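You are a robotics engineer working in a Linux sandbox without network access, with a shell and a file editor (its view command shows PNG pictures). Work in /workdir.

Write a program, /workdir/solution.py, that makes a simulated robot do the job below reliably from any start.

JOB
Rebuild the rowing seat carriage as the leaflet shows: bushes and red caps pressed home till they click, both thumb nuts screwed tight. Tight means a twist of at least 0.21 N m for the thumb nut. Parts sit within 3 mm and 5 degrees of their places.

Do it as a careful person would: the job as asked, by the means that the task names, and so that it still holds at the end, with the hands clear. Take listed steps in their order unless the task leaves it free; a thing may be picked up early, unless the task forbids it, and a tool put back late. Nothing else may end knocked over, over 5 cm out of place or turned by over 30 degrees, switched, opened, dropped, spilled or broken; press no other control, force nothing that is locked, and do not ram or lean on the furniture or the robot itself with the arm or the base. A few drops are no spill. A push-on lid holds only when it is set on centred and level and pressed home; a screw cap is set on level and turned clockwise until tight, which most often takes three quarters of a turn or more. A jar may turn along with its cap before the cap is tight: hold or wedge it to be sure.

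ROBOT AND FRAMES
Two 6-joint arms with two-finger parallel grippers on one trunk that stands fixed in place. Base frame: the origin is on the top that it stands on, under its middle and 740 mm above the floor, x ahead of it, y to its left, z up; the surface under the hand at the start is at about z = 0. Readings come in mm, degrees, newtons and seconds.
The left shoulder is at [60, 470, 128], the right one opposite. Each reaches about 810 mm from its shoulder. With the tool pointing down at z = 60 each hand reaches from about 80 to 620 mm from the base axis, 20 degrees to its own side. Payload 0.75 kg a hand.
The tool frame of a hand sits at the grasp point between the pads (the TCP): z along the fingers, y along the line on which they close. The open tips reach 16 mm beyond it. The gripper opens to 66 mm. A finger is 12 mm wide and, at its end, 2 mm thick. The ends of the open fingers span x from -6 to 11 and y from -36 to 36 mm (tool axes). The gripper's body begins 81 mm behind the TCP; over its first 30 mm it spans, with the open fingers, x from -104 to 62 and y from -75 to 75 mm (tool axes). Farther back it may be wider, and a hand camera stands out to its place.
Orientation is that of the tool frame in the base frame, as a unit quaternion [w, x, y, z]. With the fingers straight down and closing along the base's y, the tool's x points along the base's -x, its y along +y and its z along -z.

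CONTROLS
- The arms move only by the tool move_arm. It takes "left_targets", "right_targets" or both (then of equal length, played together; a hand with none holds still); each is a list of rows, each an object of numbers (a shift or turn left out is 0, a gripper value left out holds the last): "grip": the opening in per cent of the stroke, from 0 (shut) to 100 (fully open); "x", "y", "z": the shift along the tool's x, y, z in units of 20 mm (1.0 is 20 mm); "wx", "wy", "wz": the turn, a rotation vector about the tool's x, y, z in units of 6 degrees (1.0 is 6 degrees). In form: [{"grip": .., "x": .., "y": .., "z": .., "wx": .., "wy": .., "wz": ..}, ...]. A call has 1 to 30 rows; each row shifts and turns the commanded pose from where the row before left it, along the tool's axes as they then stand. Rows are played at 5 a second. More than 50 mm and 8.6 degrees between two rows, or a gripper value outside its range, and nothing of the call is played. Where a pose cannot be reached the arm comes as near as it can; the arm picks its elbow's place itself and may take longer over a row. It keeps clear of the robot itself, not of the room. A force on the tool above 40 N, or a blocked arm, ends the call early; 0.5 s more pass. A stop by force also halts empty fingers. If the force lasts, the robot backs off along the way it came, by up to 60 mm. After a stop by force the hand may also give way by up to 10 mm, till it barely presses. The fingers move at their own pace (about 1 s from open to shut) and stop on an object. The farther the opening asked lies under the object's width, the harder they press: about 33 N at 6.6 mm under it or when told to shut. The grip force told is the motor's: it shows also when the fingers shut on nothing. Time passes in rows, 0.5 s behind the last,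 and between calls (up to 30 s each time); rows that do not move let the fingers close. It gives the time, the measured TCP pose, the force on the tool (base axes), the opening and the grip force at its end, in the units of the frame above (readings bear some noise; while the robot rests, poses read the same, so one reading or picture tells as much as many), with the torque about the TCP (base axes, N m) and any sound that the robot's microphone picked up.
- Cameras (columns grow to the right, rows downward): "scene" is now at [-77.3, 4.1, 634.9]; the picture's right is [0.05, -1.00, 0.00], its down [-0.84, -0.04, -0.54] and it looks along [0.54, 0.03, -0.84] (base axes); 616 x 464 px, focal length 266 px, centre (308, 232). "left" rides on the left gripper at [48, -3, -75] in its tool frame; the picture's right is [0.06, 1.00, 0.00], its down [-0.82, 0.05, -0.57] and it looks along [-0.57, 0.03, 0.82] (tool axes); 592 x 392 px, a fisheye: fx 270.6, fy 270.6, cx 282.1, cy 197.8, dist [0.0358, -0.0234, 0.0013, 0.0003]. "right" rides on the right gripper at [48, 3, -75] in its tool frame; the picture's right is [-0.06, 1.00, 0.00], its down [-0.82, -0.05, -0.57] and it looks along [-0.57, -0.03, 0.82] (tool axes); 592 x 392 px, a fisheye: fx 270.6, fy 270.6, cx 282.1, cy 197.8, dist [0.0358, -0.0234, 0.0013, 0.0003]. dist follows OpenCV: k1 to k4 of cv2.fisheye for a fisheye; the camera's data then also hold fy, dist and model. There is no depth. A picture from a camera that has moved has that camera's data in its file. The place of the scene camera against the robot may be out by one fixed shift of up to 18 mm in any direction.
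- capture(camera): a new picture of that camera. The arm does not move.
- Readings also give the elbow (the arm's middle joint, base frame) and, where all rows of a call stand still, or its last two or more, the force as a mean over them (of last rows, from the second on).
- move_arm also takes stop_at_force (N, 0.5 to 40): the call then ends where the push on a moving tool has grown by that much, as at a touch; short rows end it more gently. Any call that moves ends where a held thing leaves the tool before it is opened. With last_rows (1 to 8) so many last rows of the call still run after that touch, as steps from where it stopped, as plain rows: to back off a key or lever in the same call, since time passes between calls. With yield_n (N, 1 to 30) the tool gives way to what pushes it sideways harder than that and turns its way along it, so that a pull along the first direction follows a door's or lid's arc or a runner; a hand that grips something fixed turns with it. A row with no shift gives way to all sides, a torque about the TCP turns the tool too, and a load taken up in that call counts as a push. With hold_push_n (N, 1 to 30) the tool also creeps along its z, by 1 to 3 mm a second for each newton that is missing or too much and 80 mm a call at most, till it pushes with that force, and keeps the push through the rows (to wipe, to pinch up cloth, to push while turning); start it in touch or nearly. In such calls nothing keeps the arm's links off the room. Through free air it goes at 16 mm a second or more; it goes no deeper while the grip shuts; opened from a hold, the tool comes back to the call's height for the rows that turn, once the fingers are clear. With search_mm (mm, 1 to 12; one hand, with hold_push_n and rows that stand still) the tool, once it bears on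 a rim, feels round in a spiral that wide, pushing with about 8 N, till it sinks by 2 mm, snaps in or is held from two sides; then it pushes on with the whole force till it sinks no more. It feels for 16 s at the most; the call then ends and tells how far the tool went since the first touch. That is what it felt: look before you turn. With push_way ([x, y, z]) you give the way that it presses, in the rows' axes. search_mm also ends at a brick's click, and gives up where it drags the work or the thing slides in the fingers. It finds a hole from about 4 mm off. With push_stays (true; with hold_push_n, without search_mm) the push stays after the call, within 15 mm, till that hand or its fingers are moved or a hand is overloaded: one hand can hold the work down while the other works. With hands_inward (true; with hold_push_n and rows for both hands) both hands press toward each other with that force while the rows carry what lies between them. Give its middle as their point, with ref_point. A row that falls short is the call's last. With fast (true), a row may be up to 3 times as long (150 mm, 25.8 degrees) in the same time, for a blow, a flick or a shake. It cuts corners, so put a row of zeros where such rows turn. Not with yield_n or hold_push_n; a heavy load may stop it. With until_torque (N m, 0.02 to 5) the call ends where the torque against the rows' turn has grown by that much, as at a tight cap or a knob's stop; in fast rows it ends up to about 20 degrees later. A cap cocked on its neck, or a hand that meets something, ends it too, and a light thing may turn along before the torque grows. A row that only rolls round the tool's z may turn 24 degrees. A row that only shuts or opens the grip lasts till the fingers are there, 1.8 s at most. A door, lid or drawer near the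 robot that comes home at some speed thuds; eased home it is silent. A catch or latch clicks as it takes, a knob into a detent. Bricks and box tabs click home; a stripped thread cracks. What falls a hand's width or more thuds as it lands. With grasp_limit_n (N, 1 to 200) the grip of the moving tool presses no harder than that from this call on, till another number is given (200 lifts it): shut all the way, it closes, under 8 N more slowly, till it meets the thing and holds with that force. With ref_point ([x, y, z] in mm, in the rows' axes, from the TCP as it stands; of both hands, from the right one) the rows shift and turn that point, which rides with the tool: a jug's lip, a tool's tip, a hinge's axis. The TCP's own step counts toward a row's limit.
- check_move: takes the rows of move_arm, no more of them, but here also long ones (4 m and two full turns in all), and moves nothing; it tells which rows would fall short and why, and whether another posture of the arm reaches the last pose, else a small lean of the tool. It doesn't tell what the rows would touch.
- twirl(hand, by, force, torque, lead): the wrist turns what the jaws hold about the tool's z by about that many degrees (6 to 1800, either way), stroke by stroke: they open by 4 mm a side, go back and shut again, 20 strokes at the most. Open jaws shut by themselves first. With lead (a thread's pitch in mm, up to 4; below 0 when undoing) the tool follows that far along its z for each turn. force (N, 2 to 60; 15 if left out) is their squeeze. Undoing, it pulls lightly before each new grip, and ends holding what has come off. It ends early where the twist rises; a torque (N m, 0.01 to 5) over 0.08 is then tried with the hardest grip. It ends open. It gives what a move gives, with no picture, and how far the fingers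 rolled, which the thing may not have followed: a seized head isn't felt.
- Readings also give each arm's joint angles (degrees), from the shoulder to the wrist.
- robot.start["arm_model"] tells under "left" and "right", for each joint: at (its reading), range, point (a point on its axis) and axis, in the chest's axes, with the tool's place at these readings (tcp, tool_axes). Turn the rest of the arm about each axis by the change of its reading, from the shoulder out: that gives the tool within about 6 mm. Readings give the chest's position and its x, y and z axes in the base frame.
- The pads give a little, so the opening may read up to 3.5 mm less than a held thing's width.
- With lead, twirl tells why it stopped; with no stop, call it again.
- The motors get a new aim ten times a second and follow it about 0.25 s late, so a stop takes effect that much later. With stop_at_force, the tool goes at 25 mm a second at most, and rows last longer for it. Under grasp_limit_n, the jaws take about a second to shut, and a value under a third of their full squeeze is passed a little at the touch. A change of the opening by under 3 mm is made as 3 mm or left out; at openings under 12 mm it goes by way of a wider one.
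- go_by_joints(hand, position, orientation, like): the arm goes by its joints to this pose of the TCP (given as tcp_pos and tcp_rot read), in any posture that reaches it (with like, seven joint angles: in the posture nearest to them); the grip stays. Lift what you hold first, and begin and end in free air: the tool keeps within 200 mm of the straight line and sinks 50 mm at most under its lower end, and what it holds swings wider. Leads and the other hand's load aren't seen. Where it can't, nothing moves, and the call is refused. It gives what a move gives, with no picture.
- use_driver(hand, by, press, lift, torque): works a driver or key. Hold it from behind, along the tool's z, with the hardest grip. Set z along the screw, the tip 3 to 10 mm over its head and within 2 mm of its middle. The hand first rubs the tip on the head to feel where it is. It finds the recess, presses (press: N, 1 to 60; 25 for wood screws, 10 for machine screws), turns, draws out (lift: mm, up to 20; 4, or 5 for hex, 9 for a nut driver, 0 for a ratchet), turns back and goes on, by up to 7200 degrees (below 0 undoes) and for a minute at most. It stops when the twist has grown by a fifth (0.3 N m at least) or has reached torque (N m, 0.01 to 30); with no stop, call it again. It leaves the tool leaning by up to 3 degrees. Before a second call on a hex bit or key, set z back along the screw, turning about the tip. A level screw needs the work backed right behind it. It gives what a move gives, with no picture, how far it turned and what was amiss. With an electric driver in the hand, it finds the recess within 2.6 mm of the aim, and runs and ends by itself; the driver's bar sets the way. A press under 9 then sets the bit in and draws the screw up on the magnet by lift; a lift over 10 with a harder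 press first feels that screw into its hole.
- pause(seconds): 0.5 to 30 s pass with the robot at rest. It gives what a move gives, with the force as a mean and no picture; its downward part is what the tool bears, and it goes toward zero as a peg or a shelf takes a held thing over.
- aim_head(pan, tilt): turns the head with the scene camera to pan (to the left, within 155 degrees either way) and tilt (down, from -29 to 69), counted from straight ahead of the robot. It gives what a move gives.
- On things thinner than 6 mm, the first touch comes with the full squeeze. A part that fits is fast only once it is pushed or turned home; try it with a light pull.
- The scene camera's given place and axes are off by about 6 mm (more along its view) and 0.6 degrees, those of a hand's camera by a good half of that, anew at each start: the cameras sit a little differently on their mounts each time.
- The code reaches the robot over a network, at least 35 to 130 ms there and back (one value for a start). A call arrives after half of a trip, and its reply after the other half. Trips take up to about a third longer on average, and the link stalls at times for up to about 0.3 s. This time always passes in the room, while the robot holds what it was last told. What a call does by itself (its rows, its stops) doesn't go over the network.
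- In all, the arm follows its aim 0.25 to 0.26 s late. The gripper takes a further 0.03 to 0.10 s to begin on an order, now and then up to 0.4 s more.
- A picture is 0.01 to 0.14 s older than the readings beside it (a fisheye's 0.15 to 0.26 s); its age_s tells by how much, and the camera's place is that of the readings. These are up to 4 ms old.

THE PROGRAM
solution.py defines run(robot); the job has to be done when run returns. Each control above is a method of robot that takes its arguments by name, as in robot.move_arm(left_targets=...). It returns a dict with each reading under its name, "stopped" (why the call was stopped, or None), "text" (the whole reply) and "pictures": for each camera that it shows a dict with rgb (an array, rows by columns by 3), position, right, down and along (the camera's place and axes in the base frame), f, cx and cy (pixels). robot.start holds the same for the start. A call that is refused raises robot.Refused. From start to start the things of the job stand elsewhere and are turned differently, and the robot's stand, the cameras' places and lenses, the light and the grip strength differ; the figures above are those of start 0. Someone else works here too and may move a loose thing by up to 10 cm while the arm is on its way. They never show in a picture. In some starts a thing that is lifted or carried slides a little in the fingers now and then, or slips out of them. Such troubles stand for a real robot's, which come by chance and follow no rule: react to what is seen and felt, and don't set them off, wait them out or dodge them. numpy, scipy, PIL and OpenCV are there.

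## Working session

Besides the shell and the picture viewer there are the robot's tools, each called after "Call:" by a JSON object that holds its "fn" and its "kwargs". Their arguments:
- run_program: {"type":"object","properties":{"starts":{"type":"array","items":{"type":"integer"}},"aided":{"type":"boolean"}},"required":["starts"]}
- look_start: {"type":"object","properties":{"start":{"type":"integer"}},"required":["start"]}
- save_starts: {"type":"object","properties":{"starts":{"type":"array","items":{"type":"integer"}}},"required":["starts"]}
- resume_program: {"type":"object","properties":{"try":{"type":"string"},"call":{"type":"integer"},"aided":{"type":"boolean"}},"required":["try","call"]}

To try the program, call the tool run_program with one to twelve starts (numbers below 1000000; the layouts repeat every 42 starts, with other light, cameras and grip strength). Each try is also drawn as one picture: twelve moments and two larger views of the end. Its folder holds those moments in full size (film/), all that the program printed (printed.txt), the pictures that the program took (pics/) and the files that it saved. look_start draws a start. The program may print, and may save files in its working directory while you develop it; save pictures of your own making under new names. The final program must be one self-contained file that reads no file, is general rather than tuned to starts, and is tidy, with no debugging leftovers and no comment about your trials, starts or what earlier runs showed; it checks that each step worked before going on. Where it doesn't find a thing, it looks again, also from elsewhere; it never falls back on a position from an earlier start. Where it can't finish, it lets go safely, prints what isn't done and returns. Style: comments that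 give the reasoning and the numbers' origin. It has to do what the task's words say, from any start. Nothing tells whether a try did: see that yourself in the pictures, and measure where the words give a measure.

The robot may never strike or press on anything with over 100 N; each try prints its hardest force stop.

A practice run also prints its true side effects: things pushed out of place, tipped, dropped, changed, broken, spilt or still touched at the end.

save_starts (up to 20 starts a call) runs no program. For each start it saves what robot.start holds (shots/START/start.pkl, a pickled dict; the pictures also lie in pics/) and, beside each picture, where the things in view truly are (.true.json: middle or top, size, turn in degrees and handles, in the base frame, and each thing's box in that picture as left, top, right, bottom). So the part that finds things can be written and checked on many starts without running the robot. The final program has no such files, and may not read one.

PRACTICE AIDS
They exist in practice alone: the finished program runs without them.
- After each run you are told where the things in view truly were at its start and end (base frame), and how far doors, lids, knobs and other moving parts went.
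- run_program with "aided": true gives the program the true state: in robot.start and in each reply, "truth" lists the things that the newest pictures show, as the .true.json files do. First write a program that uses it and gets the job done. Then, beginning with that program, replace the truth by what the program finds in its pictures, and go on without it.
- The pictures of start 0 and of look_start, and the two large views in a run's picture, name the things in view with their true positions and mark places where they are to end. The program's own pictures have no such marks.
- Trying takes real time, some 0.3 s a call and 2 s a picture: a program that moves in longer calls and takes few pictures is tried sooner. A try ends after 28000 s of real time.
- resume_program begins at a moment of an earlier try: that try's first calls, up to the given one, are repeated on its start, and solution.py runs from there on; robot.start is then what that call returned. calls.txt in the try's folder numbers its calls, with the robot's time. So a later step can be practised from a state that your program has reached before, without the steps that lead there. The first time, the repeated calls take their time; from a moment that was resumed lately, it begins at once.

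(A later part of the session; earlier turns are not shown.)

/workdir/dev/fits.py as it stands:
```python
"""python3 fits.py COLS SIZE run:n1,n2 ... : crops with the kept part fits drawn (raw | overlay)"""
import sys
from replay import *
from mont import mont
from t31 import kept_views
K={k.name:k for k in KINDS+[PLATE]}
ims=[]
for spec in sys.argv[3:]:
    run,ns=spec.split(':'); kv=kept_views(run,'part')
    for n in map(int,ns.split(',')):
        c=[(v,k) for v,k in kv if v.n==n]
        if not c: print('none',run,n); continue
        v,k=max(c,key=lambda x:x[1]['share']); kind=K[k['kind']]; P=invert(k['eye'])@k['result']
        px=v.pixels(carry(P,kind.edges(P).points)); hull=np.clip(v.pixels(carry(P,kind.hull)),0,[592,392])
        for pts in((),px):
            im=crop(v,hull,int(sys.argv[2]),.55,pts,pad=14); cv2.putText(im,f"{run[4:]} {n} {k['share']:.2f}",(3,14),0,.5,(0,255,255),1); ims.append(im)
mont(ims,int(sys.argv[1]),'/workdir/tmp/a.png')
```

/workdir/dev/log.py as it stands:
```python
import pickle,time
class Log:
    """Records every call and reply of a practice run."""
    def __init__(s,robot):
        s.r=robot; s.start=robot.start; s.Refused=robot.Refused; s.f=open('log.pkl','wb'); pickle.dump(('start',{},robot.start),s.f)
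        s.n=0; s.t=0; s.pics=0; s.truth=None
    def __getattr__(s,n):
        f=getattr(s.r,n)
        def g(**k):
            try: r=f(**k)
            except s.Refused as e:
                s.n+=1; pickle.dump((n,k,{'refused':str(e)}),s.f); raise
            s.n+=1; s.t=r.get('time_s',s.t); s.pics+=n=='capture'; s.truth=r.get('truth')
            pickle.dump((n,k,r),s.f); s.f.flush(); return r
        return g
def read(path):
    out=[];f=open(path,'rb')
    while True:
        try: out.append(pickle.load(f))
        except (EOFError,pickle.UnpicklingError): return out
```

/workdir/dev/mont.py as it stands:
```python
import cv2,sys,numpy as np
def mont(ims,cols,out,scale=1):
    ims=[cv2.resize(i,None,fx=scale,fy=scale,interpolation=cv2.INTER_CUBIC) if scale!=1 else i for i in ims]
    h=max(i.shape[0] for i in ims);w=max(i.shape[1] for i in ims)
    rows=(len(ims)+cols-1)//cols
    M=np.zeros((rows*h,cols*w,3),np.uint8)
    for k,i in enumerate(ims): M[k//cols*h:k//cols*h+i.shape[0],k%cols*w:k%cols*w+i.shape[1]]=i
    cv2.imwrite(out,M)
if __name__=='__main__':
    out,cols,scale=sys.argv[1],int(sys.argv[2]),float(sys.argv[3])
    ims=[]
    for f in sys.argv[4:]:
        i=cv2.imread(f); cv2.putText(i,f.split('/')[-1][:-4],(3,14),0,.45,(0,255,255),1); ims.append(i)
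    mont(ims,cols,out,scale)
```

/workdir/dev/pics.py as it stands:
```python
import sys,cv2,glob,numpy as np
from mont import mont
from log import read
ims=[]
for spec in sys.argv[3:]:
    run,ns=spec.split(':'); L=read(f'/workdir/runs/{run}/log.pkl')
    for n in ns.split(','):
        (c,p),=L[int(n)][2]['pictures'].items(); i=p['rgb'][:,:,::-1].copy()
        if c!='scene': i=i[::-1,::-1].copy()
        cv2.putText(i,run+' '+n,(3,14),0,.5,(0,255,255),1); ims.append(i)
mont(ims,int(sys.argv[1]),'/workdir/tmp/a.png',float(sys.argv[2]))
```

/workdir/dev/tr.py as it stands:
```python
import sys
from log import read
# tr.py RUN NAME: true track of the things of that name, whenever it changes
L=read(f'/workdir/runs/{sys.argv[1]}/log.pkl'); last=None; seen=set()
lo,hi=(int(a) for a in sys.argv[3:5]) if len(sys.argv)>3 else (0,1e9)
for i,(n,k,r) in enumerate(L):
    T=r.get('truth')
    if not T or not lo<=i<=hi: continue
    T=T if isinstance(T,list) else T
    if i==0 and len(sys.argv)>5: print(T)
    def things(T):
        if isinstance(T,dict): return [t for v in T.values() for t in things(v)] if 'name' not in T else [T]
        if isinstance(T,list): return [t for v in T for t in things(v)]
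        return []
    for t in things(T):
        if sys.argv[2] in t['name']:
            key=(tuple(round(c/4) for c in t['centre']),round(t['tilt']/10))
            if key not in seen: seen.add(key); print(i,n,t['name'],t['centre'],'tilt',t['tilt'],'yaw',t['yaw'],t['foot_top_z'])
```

View /workdir/tmp/a.png

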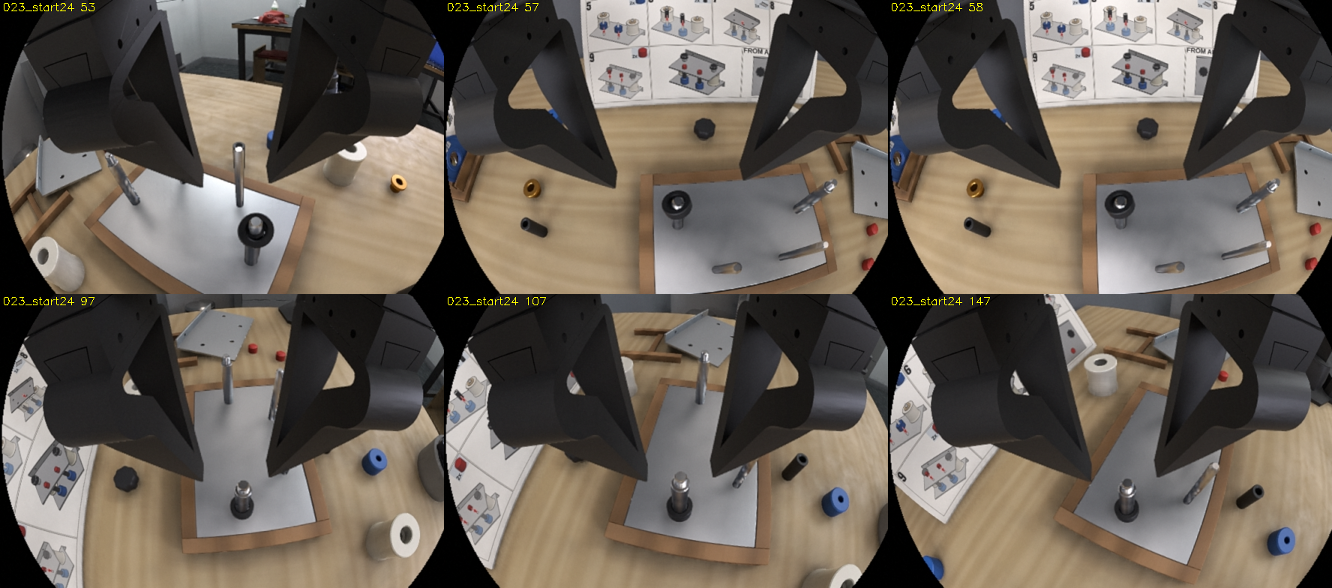

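```bash
cd /workdir/dev; python3 fits.py 4 330 023_start24:44,46,87,89; sed -n 1,223p ../src/20_view.py
```

```text
# ------------------------------------------------------------------ pictures

class View:
    """A picture, its lens, and the best known pose of the camera that took it."""

    def __init__(self, picture):
        self.rgb = picture["rgb"].astype(np.float32)
        axes = np.array([picture["right"], picture["down"], picture["along"]]).T
        self.pose = pose(picture["position"], Rotation.from_matrix(axes).as_matrix())
        self.focal = np.array([picture["f"], picture.get("fy", picture["f"])])
        self.centre = np.array([picture["cx"], picture["cy"]]) - 0.5
        self.dist = picture.get("dist")
        # Where the room is seen. A fisheye's picture ends 305 px from its middle.
        height, width = self.rgb.shape[:2]
        self.usable = np.ones((height, width), np.float32)
        if self.dist is not None:
            rows, columns = np.mgrid[:height, :width]
            self.usable[np.hypot(columns - self.centre[0], rows - self.centre[1]) > 290] = 0

    def pixels(self, points):
        """Project points that are given in the camera's axes."""
        if self.dist is None:
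            return points[..., :2] / np.maximum(points[..., 2:], 1) * self.focal + self.centre
        radius = length(points[..., :2]) + 1e-9
        angle = np.minimum(np.arctan2(radius, points[..., 2]), 1.6)
        return points[..., :2] * (angle * self._bend(angle) / radius)[..., None] * self.focal + self.centre

    def _bend(self, angle):
        square, (k1, k2, k3, k4) = angle * angle, self.dist
        return 1 + square * (k1 + square * (k2 + square * (k3 + square * k4)))

    def project(self, points):
        return self.pixels(carry(invert(self.pose), points))

    def rays(self, pixels):
        flat = (np.asarray(pixels, float) - self.centre) / self.focal
        radius = length(flat)[..., None] + 1e-9
        angle = np.arctan(radius) if self.dist is None else radius
        for _ in range(0 if self.dist is None else 6):
            angle = radius / self._bend(angle)
        return np.concatenate([flat * np.sin(angle) / radius, np.cos(angle)], -1) @ self.pose[:3, :3].T

    def on_level(self, pixels, height):
        """Where the pixels' rays meet a level plane; far away if they never do."""
        rays, eye = self.rays(pixels), self.pose[:3, 3]
        return eye + rays * (max(eye[2] - height, 1) / np.maximum(-rays[..., 2:], 0.02))

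    def cover(self, pixels, margin=3):
        """Mark the convex hull of these pixels as hidden."""
        hull = cv2.convexHull(np.clip(pixels, -3000, 3000).round().astype(np.int32))
        cv2.fillConvexPoly(self.usable, hull, 0)
        cv2.polylines(self.usable, [hull], True, 0, 2 * margin)

    def without(self, silhouettes):
        """A copy in which these hulls, too, are hidden."""
        view = copy(self)
        view.tones, view.table, view.usable = self.tones, self.table, self.usable.copy()
        for pixels in silhouettes:
            view.cover(pixels, 2)
        return view

    @cached_property
    def tones(self):
        """Redness, yellowness and lightness, as log ratios to the table nearby.

        The table is the light wood that fills most of each picture. Measuring
        against it takes out the camera's colour cast and the patches of sun.
        """
        red, green, blue = cv2.split(np.log(cv2.GaussianBlur(self.rgb, (0, 0), 0.6) + 8))
        tones = np.dstack([red - green, green - blue, (red + green + blue) / 3])
        wood = (abs(tones[..., 0] - 0.12) < 0.17) & (abs(tones[..., 1] - 0.28) < 0.18) & (tones[..., 2] > 4.2)
        wood &= self.usable > 0
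        usual = np.median(tones[wood], axis=0) if wood.sum() > 500 else np.array([0.12, 0.25, 5.0])
        table = (table_misfit(tones - usual) < 0.7) & (self.usable > 0)
        small = cv2.resize(np.dstack([(tones - usual) * table[..., None], table]).astype(np.float32),
                           None, fx=0.25, fy=0.25, interpolation=cv2.INTER_AREA)
        wide = cv2.GaussianBlur(small, (0, 0), 10)
        near = cv2.GaussianBlur(small, (0, 0), 2.5) + 0.1 * wide
        local = np.dstack([wide[..., :2] / (wide[..., 3:] + 0.02), near[..., 2] / (near[..., 3] + 0.002)])
        return (tones - usual - cv2.resize(local, tones.shape[1::-1])).astype(np.float32)

    @cached_property
    def table(self):
        """From 0 to 1, how much each pixel looks like the bare table."""
        return ramp(table_misfit(self.tones), 1.2, 0.8) * self.usable


def table_misfit(tones):
    """Under 1 for the table's tones. Sunlight warms the wood as it lightens it, and shade cools it."""
    red, yellow, light = np.moveaxis(tones, -1, 0)
    sun = np.clip(light, -0.4, 0.6)
    red, yellow = (tone - np.clip(tone, np.minimum(0.1 * sun, 0), np.maximum(0.16 * sun, 0)) for tone in (red, yellow))
    return np.maximum.reduce([abs(red) / 0.08, abs(yellow) / 0.15, abs(red + yellow) / 0.16, abs(light) / 1.1])


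def disc(radius):
    return cv2.getStructuringElement(cv2.MORPH_ELLIPSE, (2 * radius + 1,) * 2)


def sample(image, pixels):
    """Bilinear samples of an image; zero outside it."""
    flat = pixels.reshape(-1, 2).astype(np.float32)
    block = np.resize(flat, (len(flat) // 512 + 1, 512, 2))
    values = cv2.remap(image, block, None, cv2.INTER_LINEAR)
    return values.reshape((-1,) + image.shape[2:])[:len(flat)].reshape(pixels.shape[:-1] + image.shape[2:])


# ------------------------------------------------------------------ fitting edges

Edges = namedtuple("Edges", "points along outward")
Fit = namedtuple("Fit", "state cov share count")


def straight(start, end, outward, spacing=4.0, trim=2.0):
    """Points on a straight edge, short of its corners."""
    start, end = np.array(start, float), np.array(end, float)
    span, along = length(end - start), unit(end - start)
    points = start + np.linspace(trim, span - trim, max(int(span / spacing), 3))[:, None] * along
    return Edges(points, np.tile(along, (len(points), 1)), np.tile(outward, (len(points), 1)).astype(float))


def joined(edges):
    return Edges(*map(np.concatenate, zip(*edges)))


def outline(view, place, edges):
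    """Pixels and outward normals of edges whose owner has this pose in the camera."""
    pixels, ahead, outside = (view.pixels(carry(place, edges.points + 0.2 * way))
                              for way in (0, edges.along, edges.outward))
    normals = unit((ahead - pixels)[:, ::-1] * [1, -1])
    return pixels, normals * np.where(((outside - pixels) * normals).sum(1) < 0, -1, 1)[:, None]


def any_change(colours):
    """Strength of a colour step of either sign, along profiles sampled every half pixel."""
    return length(colours[:, 3:] - colours[:, :-3]) / np.sqrt(3)


def to_lighter(colours):
    light = colours.mean(-1)
    return light[:, 3:] - light[:, :-3]


def to_wood(colours):
    """A step from grey metal to wood: red less blue, scaled so that the metal reads zero."""
    inside = colours[:, :3].mean(1) + 1
    warmth = colours[..., 0] - colours[..., 2] * np.median(inside[:, 0] / inside[:, 2])
    return warmth[:, 3:] - warmth[:, :-3]


def find_edges(view, pixels, normals, span, strength_of):
    """Offset of the clearest step within span pixels along each normal, if seen, and if clear."""
    offsets = np.arange(-span - 1.25, span + 1.3, 0.5)
    probes = pixels[:, None] + offsets[:, None] * normals[:, None]
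    seen = sample(view.usable, probes).min(1) > 0.9
    if not seen.any():
        return np.zeros(len(pixels)), seen, seen
    strength = np.zeros((len(pixels), len(offsets) - 3))
    strength[seen] = strength_of(sample(view.rgb, probes[seen]))
    middles = offsets[3:] - 0.75
    before, here, after = strength[:, :-2], strength[:, 1:-1], strength[:, 2:]
    peaks = np.where((here >= before) & (here >= after), here, 0)
    best = np.arange(len(pixels)), (peaks * np.exp(-0.5 * (middles[1:-1] / span) ** 2)).argmax(1)
    bend = np.minimum(before[best] - 2 * here[best] + after[best], -1e-6)
    # The grain of the pictures makes steps of up to about 5 grey levels.
    return (middles[best[1] + 1] + 0.25 * np.clip((before[best] - after[best]) / bend, -1, 1),
            seen, peaks[best] > 6)


def fit_edges(view, edges_of, place_of, mean, cov, spans, strength_of=any_change, state=None):
    """Kalman update of a state from the edges of a thing whose pose in the camera is place_of(state).

    The edges are sought within ever smaller spans. share is the part of the
    count of points in view that end up within 0.8 px of a clear edge.
    """
    state = mean if state is None else state
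    for span in spans:
        place = place_of(state)
        edges = edges_of(place)
        pixels, normals = outline(view, place, edges)
        offsets, seen, clear = find_edges(view, pixels, normals, span, strength_of)
        if clear.sum() < 6:
            return Fit(mean, cov, 0.0, int(seen.sum()))
        moves = np.array([((view.pixels(carry(nudge(place, d), edges.points)) - pixels) * normals).sum(1) / 0.05
                          for d in 0.05 * np.eye(6)] + [np.ones(len(pixels))]).T
        # The seventh unknown: blur and shading make a whole outline look up to 0.25 px larger or smaller.
        chain = np.vstack([slopes(place_of, state), 0 * state])
        spread, back = chain @ cov @ chain.T + np.diag([0] * 6 + [0.25 ** 2]), chain @ (mean - state)
        misses = offsets
        for _ in range(5):
            # Neighbouring points err alike, so all together count as 16 readings good to 0.25 px.
            weights = clear / (1 + (misses / (0.3 * span)) ** 2) ** 2 * min(16 / clear.sum(), 0.3) / 0.25 ** 2
            information = moves.T @ (moves * weights[:, None])
            blend = np.linalg.inv(np.eye(7) + information @ spread)
            pull = blend @ moves.T @ (weights * (offsets - moves @ back))
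            misses = offsets - moves @ (back + spread @ pull)
        gain = cov @ chain.T
        state = mean + gain @ pull
    cov = cov - gain @ blend @ information @ gain.T
    return Fit(state, (cov + cov.T) / 2, (clear & (abs(misses) < 0.8)).sum() / seen.sum(), int(seen.sum()))


def search_edges(view, edges, place_of, mean, cov, inside, reaches=(7, 5, 3, 2)):
    """A start for fit_edges: the likely state in which the image 'inside' falls most across the edges."""
    random = np.random.default_rng(0)
    place, chain = place_of(mean), slopes(place_of, mean)
    spread = chain @ cov @ chain.T + 1e-6 * np.eye(6)
    edges = Edges(*(part[::max(len(part) // 60, 1)] for part in edges))
    best, scatter = np.zeros(6), 1.5 * spread
    for reach in reaches:
        normals = outline(view, nudge(place, best), edges)[1]
        steps = np.vstack([best, random.multivariate_normal(best, scatter, 2500)])
        axes = Rotation.from_rotvec(steps[:, 3:], degrees=True).as_matrix() @ place[:3, :3]
        pixels = view.pixels(edges.points @ axes.transpose(0, 2, 1) + place[:3, 3] + steps[:, None, :3])
        soft = cv2.GaussianBlur(inside, (0, 0), 0.35 * reach)
        inner, outer = pixels - reach * normals, pixels + reach * normals
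        score = ((sample(soft, inner) - sample(soft, outer))
                 * sample(view.usable, inner) * sample(view.usable, outer)).mean(1)
        good = steps[np.argsort(-score)[:15]]
        best, scatter = good[0], (good - good[0]).T @ (good - good[0]) / len(good) + 0.002 * spread
    return mean + cov @ chain.T @ np.linalg.solve(spread, best)
```

View /workdir/tmp/a.png

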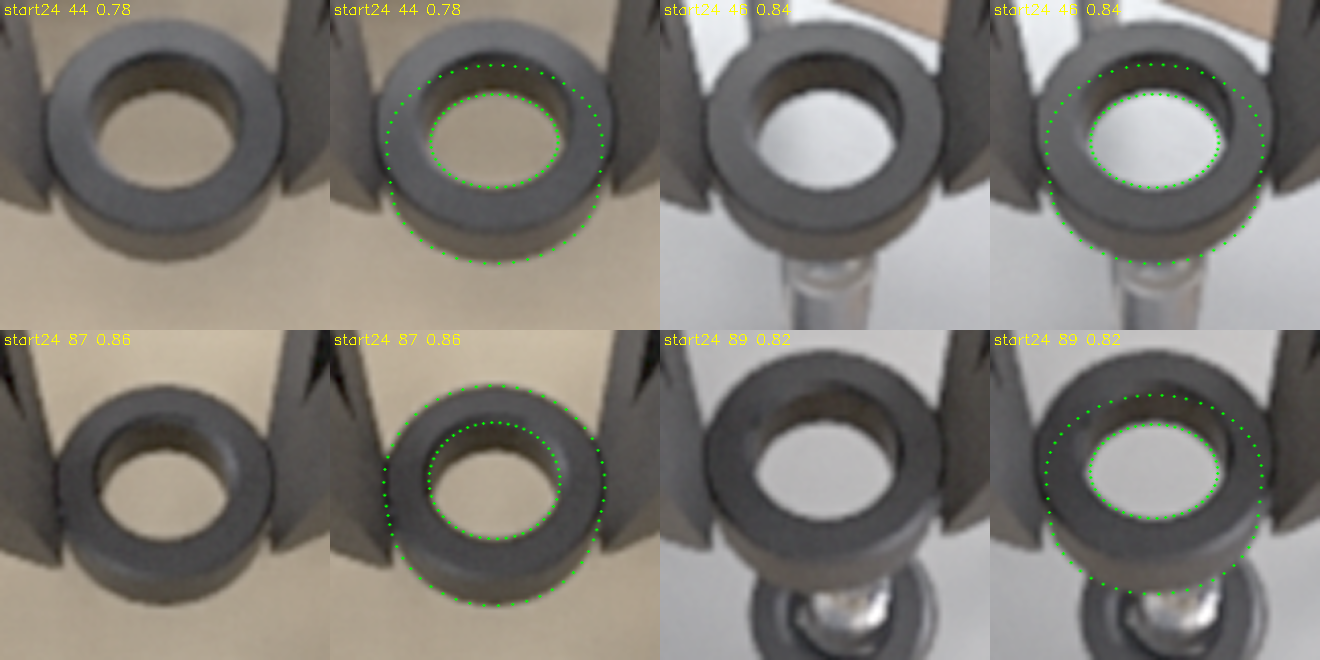

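```bash
cd /workdir; sed -n '/STEP 13/,$p' runs/023_start30/notes.txt | grep -v "settle\|   frame" | cut -c1-190 | tail -50; cd dev; python3 tr.py 023_start30 "push cap" | tail -22
```

```text
[1500 p472 t3083] loose push cap [294. -97.] 90 0.92; push cap [269. -32.] 90 0.65;
[1500 p472 t3083] candidate push cap 17.99 left [293.5 -96.8 103.5] [0. 1. 0.] 0.92 90.00 -40
[1502 p473 t3088]    sees push cap [269.5 -29.5 102.5] 0 0.98; push cap [294.5 -95.2 102.5] 0 0.84;
[1502 p473 t3088] candidate push cap -25.21 right [269.5 -29.5 102.5] [0. 0. 1.] 0.98 109.55 0
[1505 p474 t3098]    other end 0.88 0.58 0
[1505 p474 t3098]    near 0.88 [-0.7 -1.   2.3 -0.  -0.2  0. ]
[1508 p474 t3103]    reach [ 0.1 -0.9  3.3] [ 1.4 -0.7 -0. ] [0.1, 1.1, 2.1] 
[1509 p474 t3104]    grip 17.00 33.10 [0.5, -0.8, 0.7]
[1511 p475 t3106]    load push cap 1.00 [ 3.1 -0.2 16.1] [  1.    0.1 -57.3] 17.00
[1513 p476 t3110]    load push cap 1.00 [ 3.4 -0.1 15.6] [  0.9   0.1 -57.3] 17.00
[1517 p476 t3116]    reach [ -4.7  -2.8 -25.9] [-0.6  1.4  0.2] [-4.7, -6.8, 37.0] 
[1520 p477 t3119]    check 0.12 [ 0.1  0.  -0.1 -0.   0.   0. ]
[1522 p478 t3124]    check 0.05 [-0.4  0.3  5.5 -0.  -0.   0. ]
[1524 p479 t3127]    check 0.14 [ 0.5 -0.   1.8 -0.  -0.  -0. ]
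[1524 p479 t3127] TROUBLE the push cap is not on its pin
[1526 p480 t3131] loose push cap [ 293. -102.] 90 0.92; push cap [316. -97.] 90 0.85;
[1526 p480 t3131] candidate push cap 1.31 left [316.  -96.8 103.5] [-0.3  1.   0. ] 0.85 285.00 48
[1528 p481 t3136]    sees push cap [314.5 -96.  103.5] 90 0.98; push cap [ 292.8 -105.5  102.5] 0 0.97;
[1528 p481 t3136] candidate push cap -0.35 right [ 292.8 -105.5  102.5] [0. 0. 1.] 0.97 42.43 0
[1531 p482 t3145]    other end 0.53 0.74 0
[1531 p482 t3145]    near 0.74 [   1.1    2.9   16.7 -180.    -0.     0. ]
[1531 p482 t3145] candidate push cap 15.97 right [ 293.8 -102.6  103.2] [-0.  0. -1.] 0.97 192.52 -40
[1533 p483 t3151]    near 0.74 [-1.9 -2.5 -0.9  0.   0.  -0. ]
[1537 p483 t3157]    reach [ 1.6 -0.   0.3] [0.9 1.  0.2] [-0.9, -0.9, 0.1] 
[1538 p483 t3158]    grip 17.00 33.00 [0.8, 0.1, 1.0]
[1540 p484 t3160]    load push cap 0.79 [10.4 -0.   5.1] [-38.2  -0.1  42.7] 17.00
[1540 p484 t3160] hand over 6.41 (array([ 140., -100.,    0.]), 90)
[1542 p485 t3166]    load push cap 0.94 [9.2 0.  8.5] [-41.7  -0.3  39.3] 17.00
[1543 p485 t3168]    reach [-1.9 -1.4 -6.8] [-2.2 -0.1  0.3] [-0.2, 1.9, 0.3] stopp
[1545 p485 t3171] candidate push cap 5.78 right [142.  -98.6   9. ] [0. 1. 0.] 1.00 89.46 -40
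[1549 p486 t3180]    sees push cap [140.8 -95.2   9. ] 90 0.99; push cap [314.5 -96.  103.5] 90 0.98;
[1549 p486 t3180] candidate push cap -2.43 right [140.8 -95.2   9. ] [0. 1. 0.] 0.99 90.00 -40
[1551 p487 t3183]    near 0.93 [-0.1 -1.4 -1.6 -4.3 -0.6  0.5]
[1554 p487 t3188]    reach [ 0.4 -0.7 -1.5] [1.3 0.9 0.1] [-0.2, 6.7, 2.5] 
[1555 p487 t3189]    grip 17.00 32.90 [0.1, 2.4, 0.1]
[1557 p488 t3191]    load push cap 0.85 [ 8.2  0.2 18.3] [-44.6  -0.  -35.9] 17.00
[1557 p488 t3191] hand over 0.74 (array([140., -80.,   0.]), 30)
[1559 p489 t3196]    load push cap 1.00 [ 7.4 -0.1 19.8] [-43.5   0.  -37.3] 17.00
[1560 p489 t3198]    reach [-1.1  1.9 -7. ] [ 1.9  0.4 -0.3] [0.8, 1.9, 0.7] stopp
[1562 p489 t3201] candidate push cap 0.25 right [141.1 -81.6   8. ] [0. 0. 1.] 1.00 78.20 0
[1565 p490 t3207]    sees push cap [136.8 -82.5   8. ] 0 0.99; push cap [314.5 -96.  103.5] 90 0.98;
[1565 p490 t3207] candidate push cap -7.99 right [136.8 -82.5   8. ] [0. 0. 1.] 0.99 78.78 0
[1567 p491 t3209]    other end 0.98 0.54 0
[1567 p491 t3209]    near 0.98 [-0.1 -0.4 -0.9  0.  -0.1 -0. ]
[1569 p491 t3212]    reach [1.  1.7 0.8] [ 1.3 -0.4 -0.1] [0.3, -0.2, 0.7] 
[1570 p491 t3213]    grip 17.00 33.30 [-1.1, 0.4, 4.6]
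[1572 p492 t3215]    load push cap 1.00 [-0.4 -0.1 19.7] [  1.6   0.1 -57.3] 17.00
[1574 p493 t3217]    load push cap 1.00 [-0.5 -0.1 20. ] [  1.6   0.1 -57.3] 17.00
[1577 p493 t3223]    reach [ -1.8  -1.6 -22.6] [-0.2  0.6  0.5] [-5.3, -8.8, 32.2]  heard: snap
[1580 p494 t3226]    check 0.98 [ 1.   0.1  1.2  0.1 -0.1 -0. ]
1509 move_arm push cap [266.0, -34.0, 104.0] tilt 171 yaw 140.0 [95.0, 114.0]
1510 move_arm push cap [267.0, -33.0, 130.0] tilt 173 yaw 140.0 [120.0, 139.0]
1512 move_arm push cap [277.0, -112.0, 133.0] tilt 172 yaw -145.0 [124.0, 143.0]
1514 move_arm push cap [280.0, -114.0, 118.0] tilt 172 yaw -145.0 [109.0, 128.0]
1515 move_arm push cap [277.0, -117.0, 117.0] tilt 172 yaw -146.0 [107.0, 126.0]
1517 move_arm push cap [283.0, -113.0, 115.0] tilt 161 yaw -145.0 [104.0, 127.0]
1517 move_arm push cap [310.0, -99.0, 104.0] tilt 90 yaw 177.0 [92.0, 116.0]
1518 move_arm push cap [290.0, -102.0, 103.0] tilt 172 yaw -113.0 [93.0, 112.0]
1519 move_arm push cap [291.0, -104.0, 103.0] tilt 172 yaw -115.0 [93.0, 112.0]
1538 move_arm push cap [293.0, -106.0, 103.0] tilt 175 yaw -114.0 [94.0, 112.0]
1538 move_arm push cap [313.0, -98.0, 104.0] tilt 90 yaw 177.0 [91.0, 117.0]
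1539 move_arm push cap [293.0, -104.0, 128.0] tilt 175 yaw -114.0 [119.0, 137.0]
1541 move_arm push cap [136.0, -95.0, 33.0] tilt 86 yaw -178.0 [20.0, 46.0]
1543 move_arm push cap [138.0, -97.0, 9.0] tilt 90 yaw 179.0 [-3.0, 22.0]
1556 move_arm push cap [136.0, -100.0, 32.0] tilt 90 yaw 180.0 [20.0, 44.0]
1558 move_arm push cap [135.0, -82.0, 32.0] tilt 1 yaw 145.0 [23.0, 40.0]
1560 move_arm push cap [134.0, -84.0, 9.0] tilt 2 yaw 146.0 [0.0, 17.0]
1570 move_arm push cap [133.0, -83.0, 8.0] tilt 0 yaw 147.0 [0.0, 16.0]
1571 move_arm push cap [132.0, -85.0, 33.0] tilt 1 yaw 147.0 [25.0, 41.0]
1573 move_arm push cap [277.0, -117.0, 136.0] tilt 0 yaw 162.0 [128.0, 144.0]
1575 move_arm push cap [279.0, -117.0, 120.0] tilt 1 yaw 162.0 [112.0, 128.0]
1577 move_arm push cap [280.0, -115.0, 103.0] tilt 0 yaw 159.0 [95.0, 111.0]
```

```bash
cd /workdir; sed -n '/STEP 13/,/STEP 14/p' runs/023_start30/notes.txt | grep -v "settle\|   frame" | cut -c1-170 | tail -22; cd dev; python3 tr.py 023_start30 "push cap" 1380 1500| tail -14;  python3 fits.py 6 220 023_start30:1505,1511,1531,1533,1567,1551
```

```text
[1399 p445 t2931] loose push cap [ 277. -386.] 0 1.00; push cap [ 191. -262.] 0 0.99;
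[1401 p446 t2935]    sees push cap [ 276.  -384.8    8. ] 0 0.97; push cap [ 191.2 -260.8    8. ] 0 0.96;
[1401 p446 t2935] candidate push cap 0.01 right [ 191.2 -260.8    8. ] [0. 0. 1.] 0.96 57.88 0
[1403 p447 t2937]    sees push cap [ 191.2 -260.     8. ] 0 0.99; push cap [ 276.  -385.5    8. ] 0 0.97;
[1403 p447 t2937] candidate push cap -7.99 right [ 191.2 -260.     8. ] [0. 0. 1.] 0.99 57.98 0
[1405 p448 t2939]    other end 0.91 0.88 0
[1405 p448 t2939]    near 0.91 [ 0.6  0.4  0.1  0.1  0.1 -0. ]
[1408 p448 t2944]    reach [-1.3  0.2 -0.3] [ 1.7 -0.1  0.3] [0.0, 0.2, 1.7] 
[1409 p448 t2945]    grip 17.00 32.70 [1.1, 0.7, 5.9]
[1411 p449 t2946]    load push cap 1.00 [ 2.5 -0.1 20.6] [  1.6  -0.1 -57.3] 17.00
[1413 p450 t2950]    load push cap 1.00 [ 2.7 -0.1 20.3] [  1.4  -0.1 -57.3] 17.00
[1419 p450 t2960]    reach [  5.   -6.7 -22.5] [-1.1  0.4 -0.6] [-4.3, -2.7, 22.7] 
[1422 p451 t2963]    check 0.53 [ -1.    3.9 -13.   -0.   -0.    0. ]
[1427 p451 t2972]    reach [ -1.7  -0.7 -19.9] [0.  0.7 0. ] [-2.4, -7.1, 23.9] 
[1430 p452 t2975]    check 0.17 [-0.1 -0.1  0.9  0.  -0.  -0. ]
[1432 p453 t2978]    check 0.93 [-4.4  7.5 -1.6  0.1  0.  -0. ]
[1437 p453 t2987]    reach [ -1.5  -4.5 -26.3] [-1.1  1.1 -0.2] [-1.8, -3.6, 29.9] 
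[1438 p453 t2990]    reach [  0.   -2.2 -25.4] [-0.8  0.8 -0. ] [-1.1, -0.6, 1.4] stopp
[1441 p454 t2993]    check 0.34 [-1.2  2.  -9.5 -0.  -0.  -0. ]
[1444 p455 t2997]    check 0.10 [ 0.3 -0.4  0.5  0.  -0.  -0. ]
[1446 p456 t2999]    check 0.09 [ 1.1 -0.5  7.7 -0.  -0.   0. ]
[1446 p456 t2999] STEP 14 push cap
1428 move_arm push cap [270.0, -36.0, 103.0] tilt 177 yaw 143.0 [94.0, 111.0]
1437 move_arm push cap [271.0, -35.0, 103.0] tilt 172 yaw 142.0 [93.0, 112.0]
1454 move_arm push cap [275.0, -386.0, 35.0] tilt 2 yaw -129.0 [27.0, 44.0]
1456 move_arm push cap [295.0, -296.0, 8.0] tilt 171 yaw -10.0 [-1.0, 18.0]
1457 move_arm push cap [293.0, -295.0, 8.0] tilt 180 yaw -10.0 [0.0, 16.0]
1470 move_arm push cap [293.0, -295.0, 35.0] tilt 179 yaw -11.0 [26.0, 43.0]
1472 move_arm push cap [275.0, -113.0, 135.0] tilt 180 yaw 5.0 [127.0, 143.0]
1474 move_arm push cap [276.0, -114.0, 120.0] tilt 179 yaw 5.0 [111.0, 128.0]
1475 move_arm push cap [274.0, -117.0, 118.0] tilt 179 yaw 5.0 [110.0, 126.0]
1476 move_arm push cap [275.0, -115.0, 118.0] tilt 179 yaw 5.0 [110.0, 126.0]
1477 move_arm push cap [268.0, -33.0, 103.0] tilt 172 yaw 141.0 [93.0, 112.0]
1477 move_arm push cap [279.0, -111.0, 112.0] tilt 163 yaw -11.0 [101.0, 123.0]
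1478 move_arm push cap [292.0, -98.0, 104.0] tilt 90 yaw 1.0 [95.0, 113.0]
1479 move_arm push cap [292.0, -99.0, 104.0] tilt 90 yaw 9.0 [95.0, 113.0]
```

View /workdir/tmp/a.png

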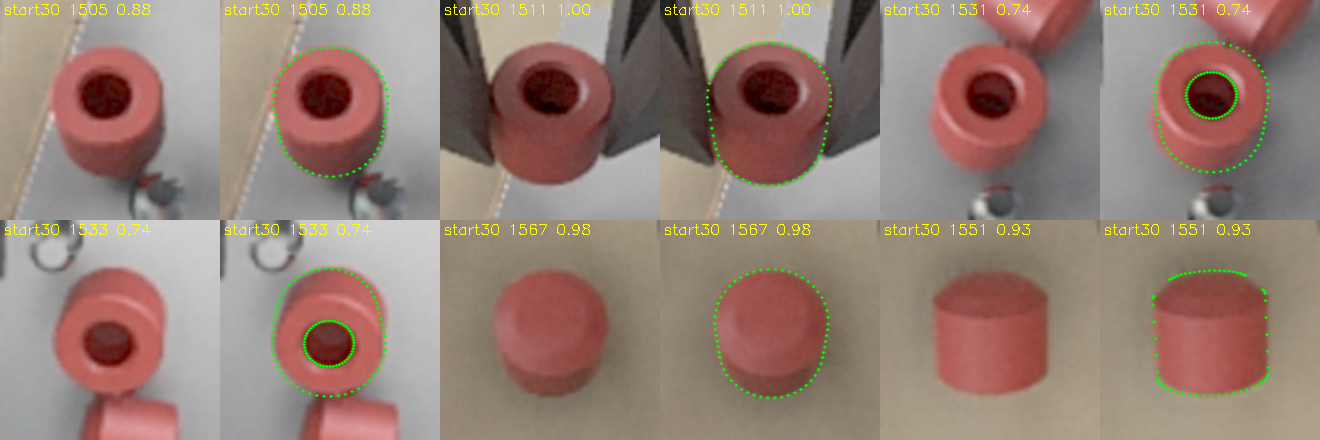

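```bash
cd /workdir; sed -n '/STEP 14/,$p' runs/023_start20/notes.txt | grep -v "settle\|   frame\|loose" | cut -c1-170 | sed -n 1,48p; cd dev; python3 tr.py 023_start20 "push cap" 1040 1300| tail -14;  python3 fits.py 6 220 023_start20:1065,1105,1128,1142,1164,1179
```

```text
[1059 p286 t1989] STEP 14 push cap
[1059 p286 t1989] candidate push cap 4.80 right [ 56.8 -33.8   8. ] [0. 0. 1.] 0.87 -29.57 -24
[1061 p287 t1992]    sees push cap [ 58.2 -34.5   8. ] 0 0.84;
[1061 p287 t1992] candidate push cap -3.49 right [ 58.2 -34.5   8. ] [0. 0. 1.] 0.84 -29.77 -24
[1063 p288 t1994]    other end 0.44 0.22 0
[1063 p288 t1994]    near 0.44 [0.5 0.4 0.  0.  0.  0. ]
[1063 p288 t1994] candidate push cap 29.51 right [ 58.2 -34.5   8. ] [0. 0. 1.] 0.84 -29.77 -24
[1065 p289 t1996]    sees push cap [ 59.2 -34.5   8. ] 0 0.84;
[1065 p289 t1996] candidate push cap 21.49 right [ 59.2 -34.5   8. ] [0. 0. 1.] 0.84 -29.90 -24
[1067 p290 t1999]    other end 0.48 0.25 0
[1067 p290 t1999]    near 0.48 [-0.4  0.1 -0.3 -0.   0.  -0. ]
[1069 p290 t2002]    reach [0.2 0.6 0.8] [-0.1 -1.5  0.4] [1.0, -1.1, 1.4] 
[1070 p290 t2004]    grip 20.10 32.50 [-0.2, -1.7, 2.8]
[1071 p290 t2004] TROUBLE the fingers missed the push cap
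[1075 p291 t2012] candidate push cap 54.75 right [ 57.8 -33.5   8. ] [0. 0. 1.] 0.95 -29.70 -24
[1077 p292 t2017]    sees push cap [ 60.  -33.5   8. ] 0 0.87;
[1077 p292 t2017] candidate push cap 46.49 right [ 60.  -33.5   8. ] [0. 0. 1.] 0.87 -30.00 -24
[1079 p293 t2019]    other end 0.48 0.25 0
[1079 p293 t2019]    near 0.48 [ 0.3 -0.4 -0.7 -0.  -0.  -0. ]
[1083 p293 t2025]    reach [-0.8 -0.2  1. ] [ 0.5 -1.5  0.4] [-0.1, -2.8, 1.9] 
[1084 p293 t2026]    grip 19.80 32.80 [0.4, -2.1, 2.1]
[1086 p294 t2027]    load push cap 0.41 [-1.1  0.1 19.7] [ 24.2   0.  -51.9] 19.80
[1086 p294 t2027] hand over 0.37 (array([140., -60.,   0.]), 60)
[1088 p294 t2031] DROP push cap [ 81.1 -37.   41.2]
[1088 p294 t2031] TROUBLE the held thing left the tool
[1093 p296 t2041]    sees push cap [142.5  72.8   8. ] 0 0.95;
[1093 p296 t2041] candidate push cap 0.01 right [142.5  72.8   8. ] [0. 0. 1.] 0.95 81.36 0
[1095 p297 t2044]    sees push cap [142.5  70.5   8. ] 0 0.84;
[1095 p297 t2044] candidate push cap -7.99 right [142.5  70.5   8. ] [0. 0. 1.] 0.84 81.32 0
[1097 p298 t2045]    other end 0.38 0.20 0
[1097 p298 t2045]    near 0.38 [-0.6  0.5 -1.7  0.  -0.  -0. ]
[1097 p298 t2045] candidate push cap 25.01 right [142.5  70.5   8. ] [0. 0. 1.] 0.84 81.32 0
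[1099 p299 t2047]    sees push cap [142.5  70.5   8. ] 0 0.83;
[1099 p299 t2047] candidate push cap 17.01 right [142.5  70.5   8. ] [0. 0. 1.] 0.83 81.32 0
[1101 p300 t2049]    other end 0.36 0.21 0
[1101 p300 t2049]    near 0.36 [ 0.2 -0.  -0.6  0.   0.  -0. ]
[1101 p300 t2049] candidate push cap 50.01 right [142.5  70.5   8. ] [0. 0. 1.] 0.83 81.32 0
[1103 p301 t2051]    sees push cap [142.5  70.5   8. ] 0 0.84;
[1103 p301 t2051] candidate push cap 42.01 right [142.5  70.5   8. ] [0. 0. 1.] 0.84 81.32 0
[1105 p302 t2053]    other end 0.34 0.19 0
[1105 p302 t2053]    near 0.34 [ 0.2  0.1 -0.6  0.   0.   0. ]
[1107 p302 t2056]    reach [1.2 1.  1.5] [1.1 0.  0. ] [0.4, -0.3, 0.3] 
[1108 p302 t2057]    grip 20.70 32.70 [-0.5, -3.2, 3.1]
[1109 p302 t2058] TROUBLE the fingers missed the push cap
[1115 p305 t2066] candidate push cap 0.02 right [142.5  72.    8. ] [0. 0. 1.] 0.93 81.35 0
[1117 p306 t2072]    sees push cap [140.8  69.5   8. ] 0 0.86;
[1117 p306 t2072] candidate push cap -7.99 right [140.8  69.5   8. ] [0. 0. 1.] 0.86 81.49 0
[1119 p307 t2074]    other end 0.41 0.23 0
1052 move_arm push cap [280.0, -46.0, 135.0] tilt 1 yaw 66.0 [127.0, 144.0]
1054 move_arm push cap [279.0, -45.0, 116.0] tilt 1 yaw 66.0 [108.0, 125.0]
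1055 move_arm push cap [280.0, -45.0, 120.0] tilt 1 yaw 66.0 [112.0, 129.0]
1056 move_arm push cap [280.0, -44.0, 103.0] tilt 1 yaw 67.0 [95.0, 111.0]
1084 move_arm push cap [60.0, -29.0, 9.0] tilt 90 yaw 5.0 [-3.0, 21.0]
1085 move_arm push cap [60.0, -29.0, 34.0] tilt 89 yaw 8.0 [22.0, 46.0]
1087 move_arm push cap [47.0, 152.0, 10.0] tilt 131 yaw 65.0 [-3.0, 23.0]
1088 move_arm push cap [127.0, 87.0, 9.0] tilt 90 yaw -48.0 [0.0, 18.0]
1089 go_by_joints push cap [141.0, 71.0, 9.0] tilt 90 yaw 132.0 [-3.0, 22.0]
1145 move_arm push cap [138.0, 71.0, 9.0] tilt 91 yaw 131.0 [-4.0, 22.0]
1146 move_arm push cap [141.0, 68.0, 9.0] tilt 90 yaw 132.0 [-1.0, 19.0]
1147 move_arm push cap [142.0, 67.0, 9.0] tilt 90 yaw 132.0 [0.0, 18.0]
1168 move_arm push cap [141.0, 66.0, 9.0] tilt 90 yaw 131.0 [0.0, 18.0]
1227 move_arm push cap [138.0, 67.0, 9.0] tilt 89 yaw 129.0 [0.0, 18.0]
none 023_start20 1065
none 023_start20 1128
none 023_start20 1142
none 023_start20 1179
```

View /workdir/tmp/a.png

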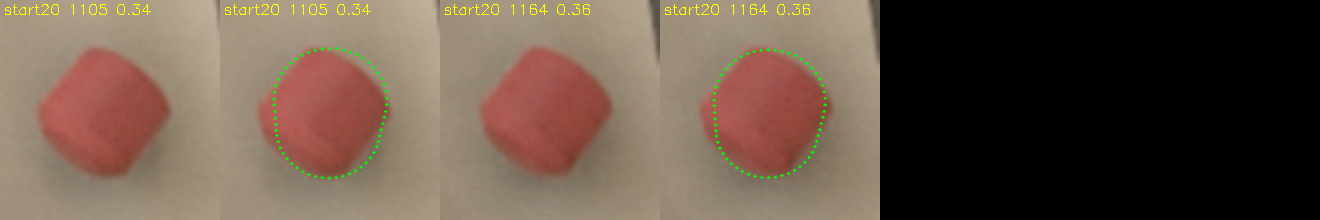

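```bash
cd /workdir; sed -n '/STEP 5/,$p' runs/023_start22/notes.txt | grep -v "settle\|   frame\|loose" | cut -c1-170 | sed -n 8,62p; cd dev; python3 tr.py 023_start22 "bronze bush" 195 460| tail -8; python3 pics.py 3 0.75 023_start22:243,245,267,269,279,288
```

```text
[181 p50 t301]    load bronze bush 0.70 [ 4.  -0.1 25. ] [-11.3  -0.1 -56.2] 27.00
[181 p50 t301] hand over 0.25 (array([440., -80.,   0.]), 60)
[183 p51 t303]    load bronze bush 0.82 [ 4. -0. 25.] [-11.5  -0.2 -56.1] 27.00
[184 p51 t306]    reach [-1.5 -0.3 -9.5] [ 1.2 -0.2 -0.4] [0.3, 0.1, 0.5] stopp
[186 p51 t309] candidate bronze bush 0.04 right [441.5 -79.6   8. ] [0. 0. 1.] 1.00 45.68 0
[189 p52 t312]    sees bronze bush [442.2 -79.2   8. ] 0 0.99; push cap [ 476.  -134.5    8. ] 0 0.98; seat roller [ 268.8 -152.8   52.8] 90 0.64; seat roller [280.  -69.
[189 p52 t312] candidate bronze bush -7.99 right [442.2 -79.2   8. ] [0. 0. 1.] 0.99 45.64 0
[191 p53 t314]    near 0.74 [ 0.9  0.4 -1.7  0.   0.  -0. ]
[194 p53 t319]    reach [-1.3 -0.5 -1.6] [-0.3 -0.3  0.1] [-1.1, -0.5, 1.3] 
[195 p53 t320]    grip 27.00 28.90 [-2.0, -1.8, 1.8]
[197 p54 t321]    load bronze bush 0.81 [ 3.1 -0.  22.7] [  1.1   0.2 -57.3] 27.00
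[199 p54 t324] DROP bronze bush [ 388.9 -107.5   84.8]
[199 p54 t324] TROUBLE the held thing left the tool
[202 p55 t327]    check 0.35 [ 1.3  0.4 -6.4 -0.   0.   0. ]
[204 p56 t330]    check 0.47 [ 1.1  1.6 -0.7 -0.   0.  -0. ]
[206 p57 t334]    check 0.42 [ 1.  -2.5 -1.   0.   0.  -0. ]
[210 p59 t344]    sees bronze bush [418.2 -83.2  11.1] 67 0.87; bronze bush [ 382.5 -284.    11.1] 67 0.48; bronze bush [203.  634.2  11.1] 67 0.47; bronze bush [290.5 63
[210 p59 t344] candidate bronze bush 11.25 right [418.2 -83.2  11.1] [-0.8  0.5  0.4] 0.87 150.00 -12
[212 p60 t349]    sees bronze bush [416.  -83.2  11.1] 67 0.94; bronze bush [ 387.2 -279.    11.1] 67 0.57; bronze bush [203.  634.2  11.1] 67 0.47; bronze bush [290.5 63
[212 p60 t349] candidate bronze bush 6.05 right [416.  -83.2  11.1] [-0.7  0.7  0.4] 0.94 135.00 -12
[214 p61 t351]    other end 0.61 0.15 0
[214 p61 t351]    near 0.61 [ 1.   0.1 -0.8 -0.3 -0.9  6.3]
[214 p61 t351] candidate bronze bush 29.12 right [ 387.2 -279.    11.1] [-0.8 -0.5  0.4] 0.57 30.00 24
[216 p62 t356]    sees bronze bush [ 367.2 -196.8   11.1] 67 0.41; bronze bush [ 260.8 -191.2   11.1] 67 0.35; bronze bush [416.4 -83.8  10.2] 68 0.94; bronze bush [ 387.
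[216 p62 t356] candidate bronze bush 36.38 right [ 436.8 -300.    11.1] [ 0.2 -0.9  0.4] 0.43 105.00 24
[218 p63 t361]    sees bronze bush [ 373.5 -196.    11.1] 67 0.45; spacer sleeve [ 524.8 -370.2   20. ] 0 0.35; bronze bush [ 260.8 -191.2   11.1] 67 0.35; bronze bush [4
[218 p63 t361] candidate bronze bush 40.34 left [203.  634.2  11.1] [0.  0.9 0.4] 0.47 90.00 -40
[221 p64 t370]    sees bronze bush [ 373.5 -196.    11.1] 67 0.45; bronze bush [ 260.8 -191.2   11.1] 67 0.35; bronze bush [416.4 -83.8  10.2] 68 0.94; bronze bush [ 387.
[221 p64 t370] candidate bronze bush 40.58 left [290.5 634.5  11.1] [0.2 0.9 0.4] 0.47 75.00 -40
[223 p65 t374]    sees bronze bush [382.2 625.5  11.1] 67 0.44; bronze bush [440.8 624.8  11.1] 67 0.39; bronze bush [ 373.5 -196.    11.1] 67 0.45; bronze bush [ 260.8 -
[223 p65 t374] candidate bronze bush 40.85 right [416.4 -83.8  10.2] [-0.7  0.6  0.4] 0.94 321.48 24
[226 p66 t383]    sees bronze bush [418.5 -84.   11.1] 67 0.95; bronze bush [382.2 625.5  11.1] 67 0.44; bronze bush [440.8 624.8  11.1] 67 0.39; bronze bush [ 373.5 -196
[226 p66 t383] candidate bronze bush 28.45 right [418.5 -84.   11.1] [-0.8  0.5  0.4] 0.95 150.00 -12
[228 p67 t390]    other end 0.32 0.28 0
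[228 p67 t390]    near 0.32 [ 0.2  0.8 -0.2 -1.8 -3.3  0.7]
[228 p67 t390] candidate bronze bush 44.43 right [ 387.2 -279.    11.1] [-0.8 -0.5  0.4] 0.57 30.00 24
[230 p68 t395]    sees bronze bush [ 374.2 -190.5   11.1] 67 0.40; bronze bush [ 276.  -191.2   11.1] 67 0.36; bronze bush [ 312.8 -192.    11.1] 67 0.35; bronze bush [41
[230 p68 t395] candidate bronze bush 54.63 right [ 374.2 -190.5   11.1] [0.2 0.9 0.4] 0.40 75.00 -40
[232 p69 t400]    other end 0.21 0.54 0
[232 p69 t400]    near 0.54 [   4.1   13.7   -0.1   -1.4    2.1 -173.1]
[232 p69 t400] candidate bronze bush 40.64 right [ 375.5 -191.3   10.8] [-0.1 -0.9  0.4] 0.40 82.36 24
[234 p70 t404]    other end 0.14 0.40 0
[234 p70 t404]    near 0.40 [ -10.9  -13.3   -2.1    4.    27.  -171.6]
[234 p70 t404] candidate bronze bush 55.59 left [290.5 634.5  11.1] [0.2 0.9 0.4] 0.47 75.00 -40
[237 p71 t413]    sees bronze bush [445.5 624.8  11.1] 67 0.38; bronze bush [380.8 620.   11.1] 67 0.37; bronze bush [ 375.5 -191.3   10.8] 68 0.40; bronze bush [ 276.  -
[237 p71 t413] candidate bronze bush 39.12 left [380.8 620.   11.1] [0.7 0.7 0.4] 0.37 45.00 -40
[239 p72 t416]    sees bronze bush [443.2 624.8  11.1] 67 0.44; bronze bush [451.2 563.2  11.1] 67 0.22; bronze bush [380.  532.8  11.1] 67 0.21; bronze bush [380.8 620. 
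[239 p72 t416] candidate bronze bush 35.95 left [443.2 624.8  11.1] [-0.  -0.9  0.4] 0.44 90.00 -40
[241 p73 t419]    other end 0.42 0.21 0
[241 p73 t419]    near 0.42 [-1.3  1.3  0.4  5.6 -0.1 -0.4]
[241 p73 t419] candidate bronze bush 61.24 right [418.5 -84.   11.1] [-0.8  0.5  0.4] 0.95 150.00 -12
[244 p74 t430]    sees bronze bush [416.  -83.2  11.1] 67 0.91; bronze bush [ 387.2 -279.    11.1] 67 0.59; bronze bush [443.2 624.8  11.1] 67 0.44; bronze bush [451.2 56
[244 p74 t430] candidate bronze bush 56.05 right [416.  -83.2  11.1] [-0.7  0.7  0.4] 0.91 135.00 -12
[246 p75 t432]    other end 0.78 0.21 0
[246 p75 t432]    near 0.78 [ 1.1  0.7  2.1 -0.3 -0.9  6.2]
195 move_arm bronze bush [446.0, -77.0, 8.0] tilt 0 yaw -142.0 [0.0, 16.0]
195 move_arm bronze bush [330.0, -9.0, 82.0] tilt 0 yaw -149.0 [74.0, 90.0]
196 move_arm bronze bush [445.0, -77.0, 33.0] tilt 1 yaw -142.0 [25.0, 42.0]
198 move_arm bronze bush [421.0, -80.0, 12.0] tilt 68 yaw -130.0 [-5.0, 28.0]Traceback (most recent call last):
  File "/workdir/dev/pics.py", line 8, in <module>
    (c,p),=L[int(n)][2]['pictures'].items(); i=p['rgb'][:,:,::-1].copy()
    ^^^^^^
ValueError: not enough values to unpack (expected 1, got 0)
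```

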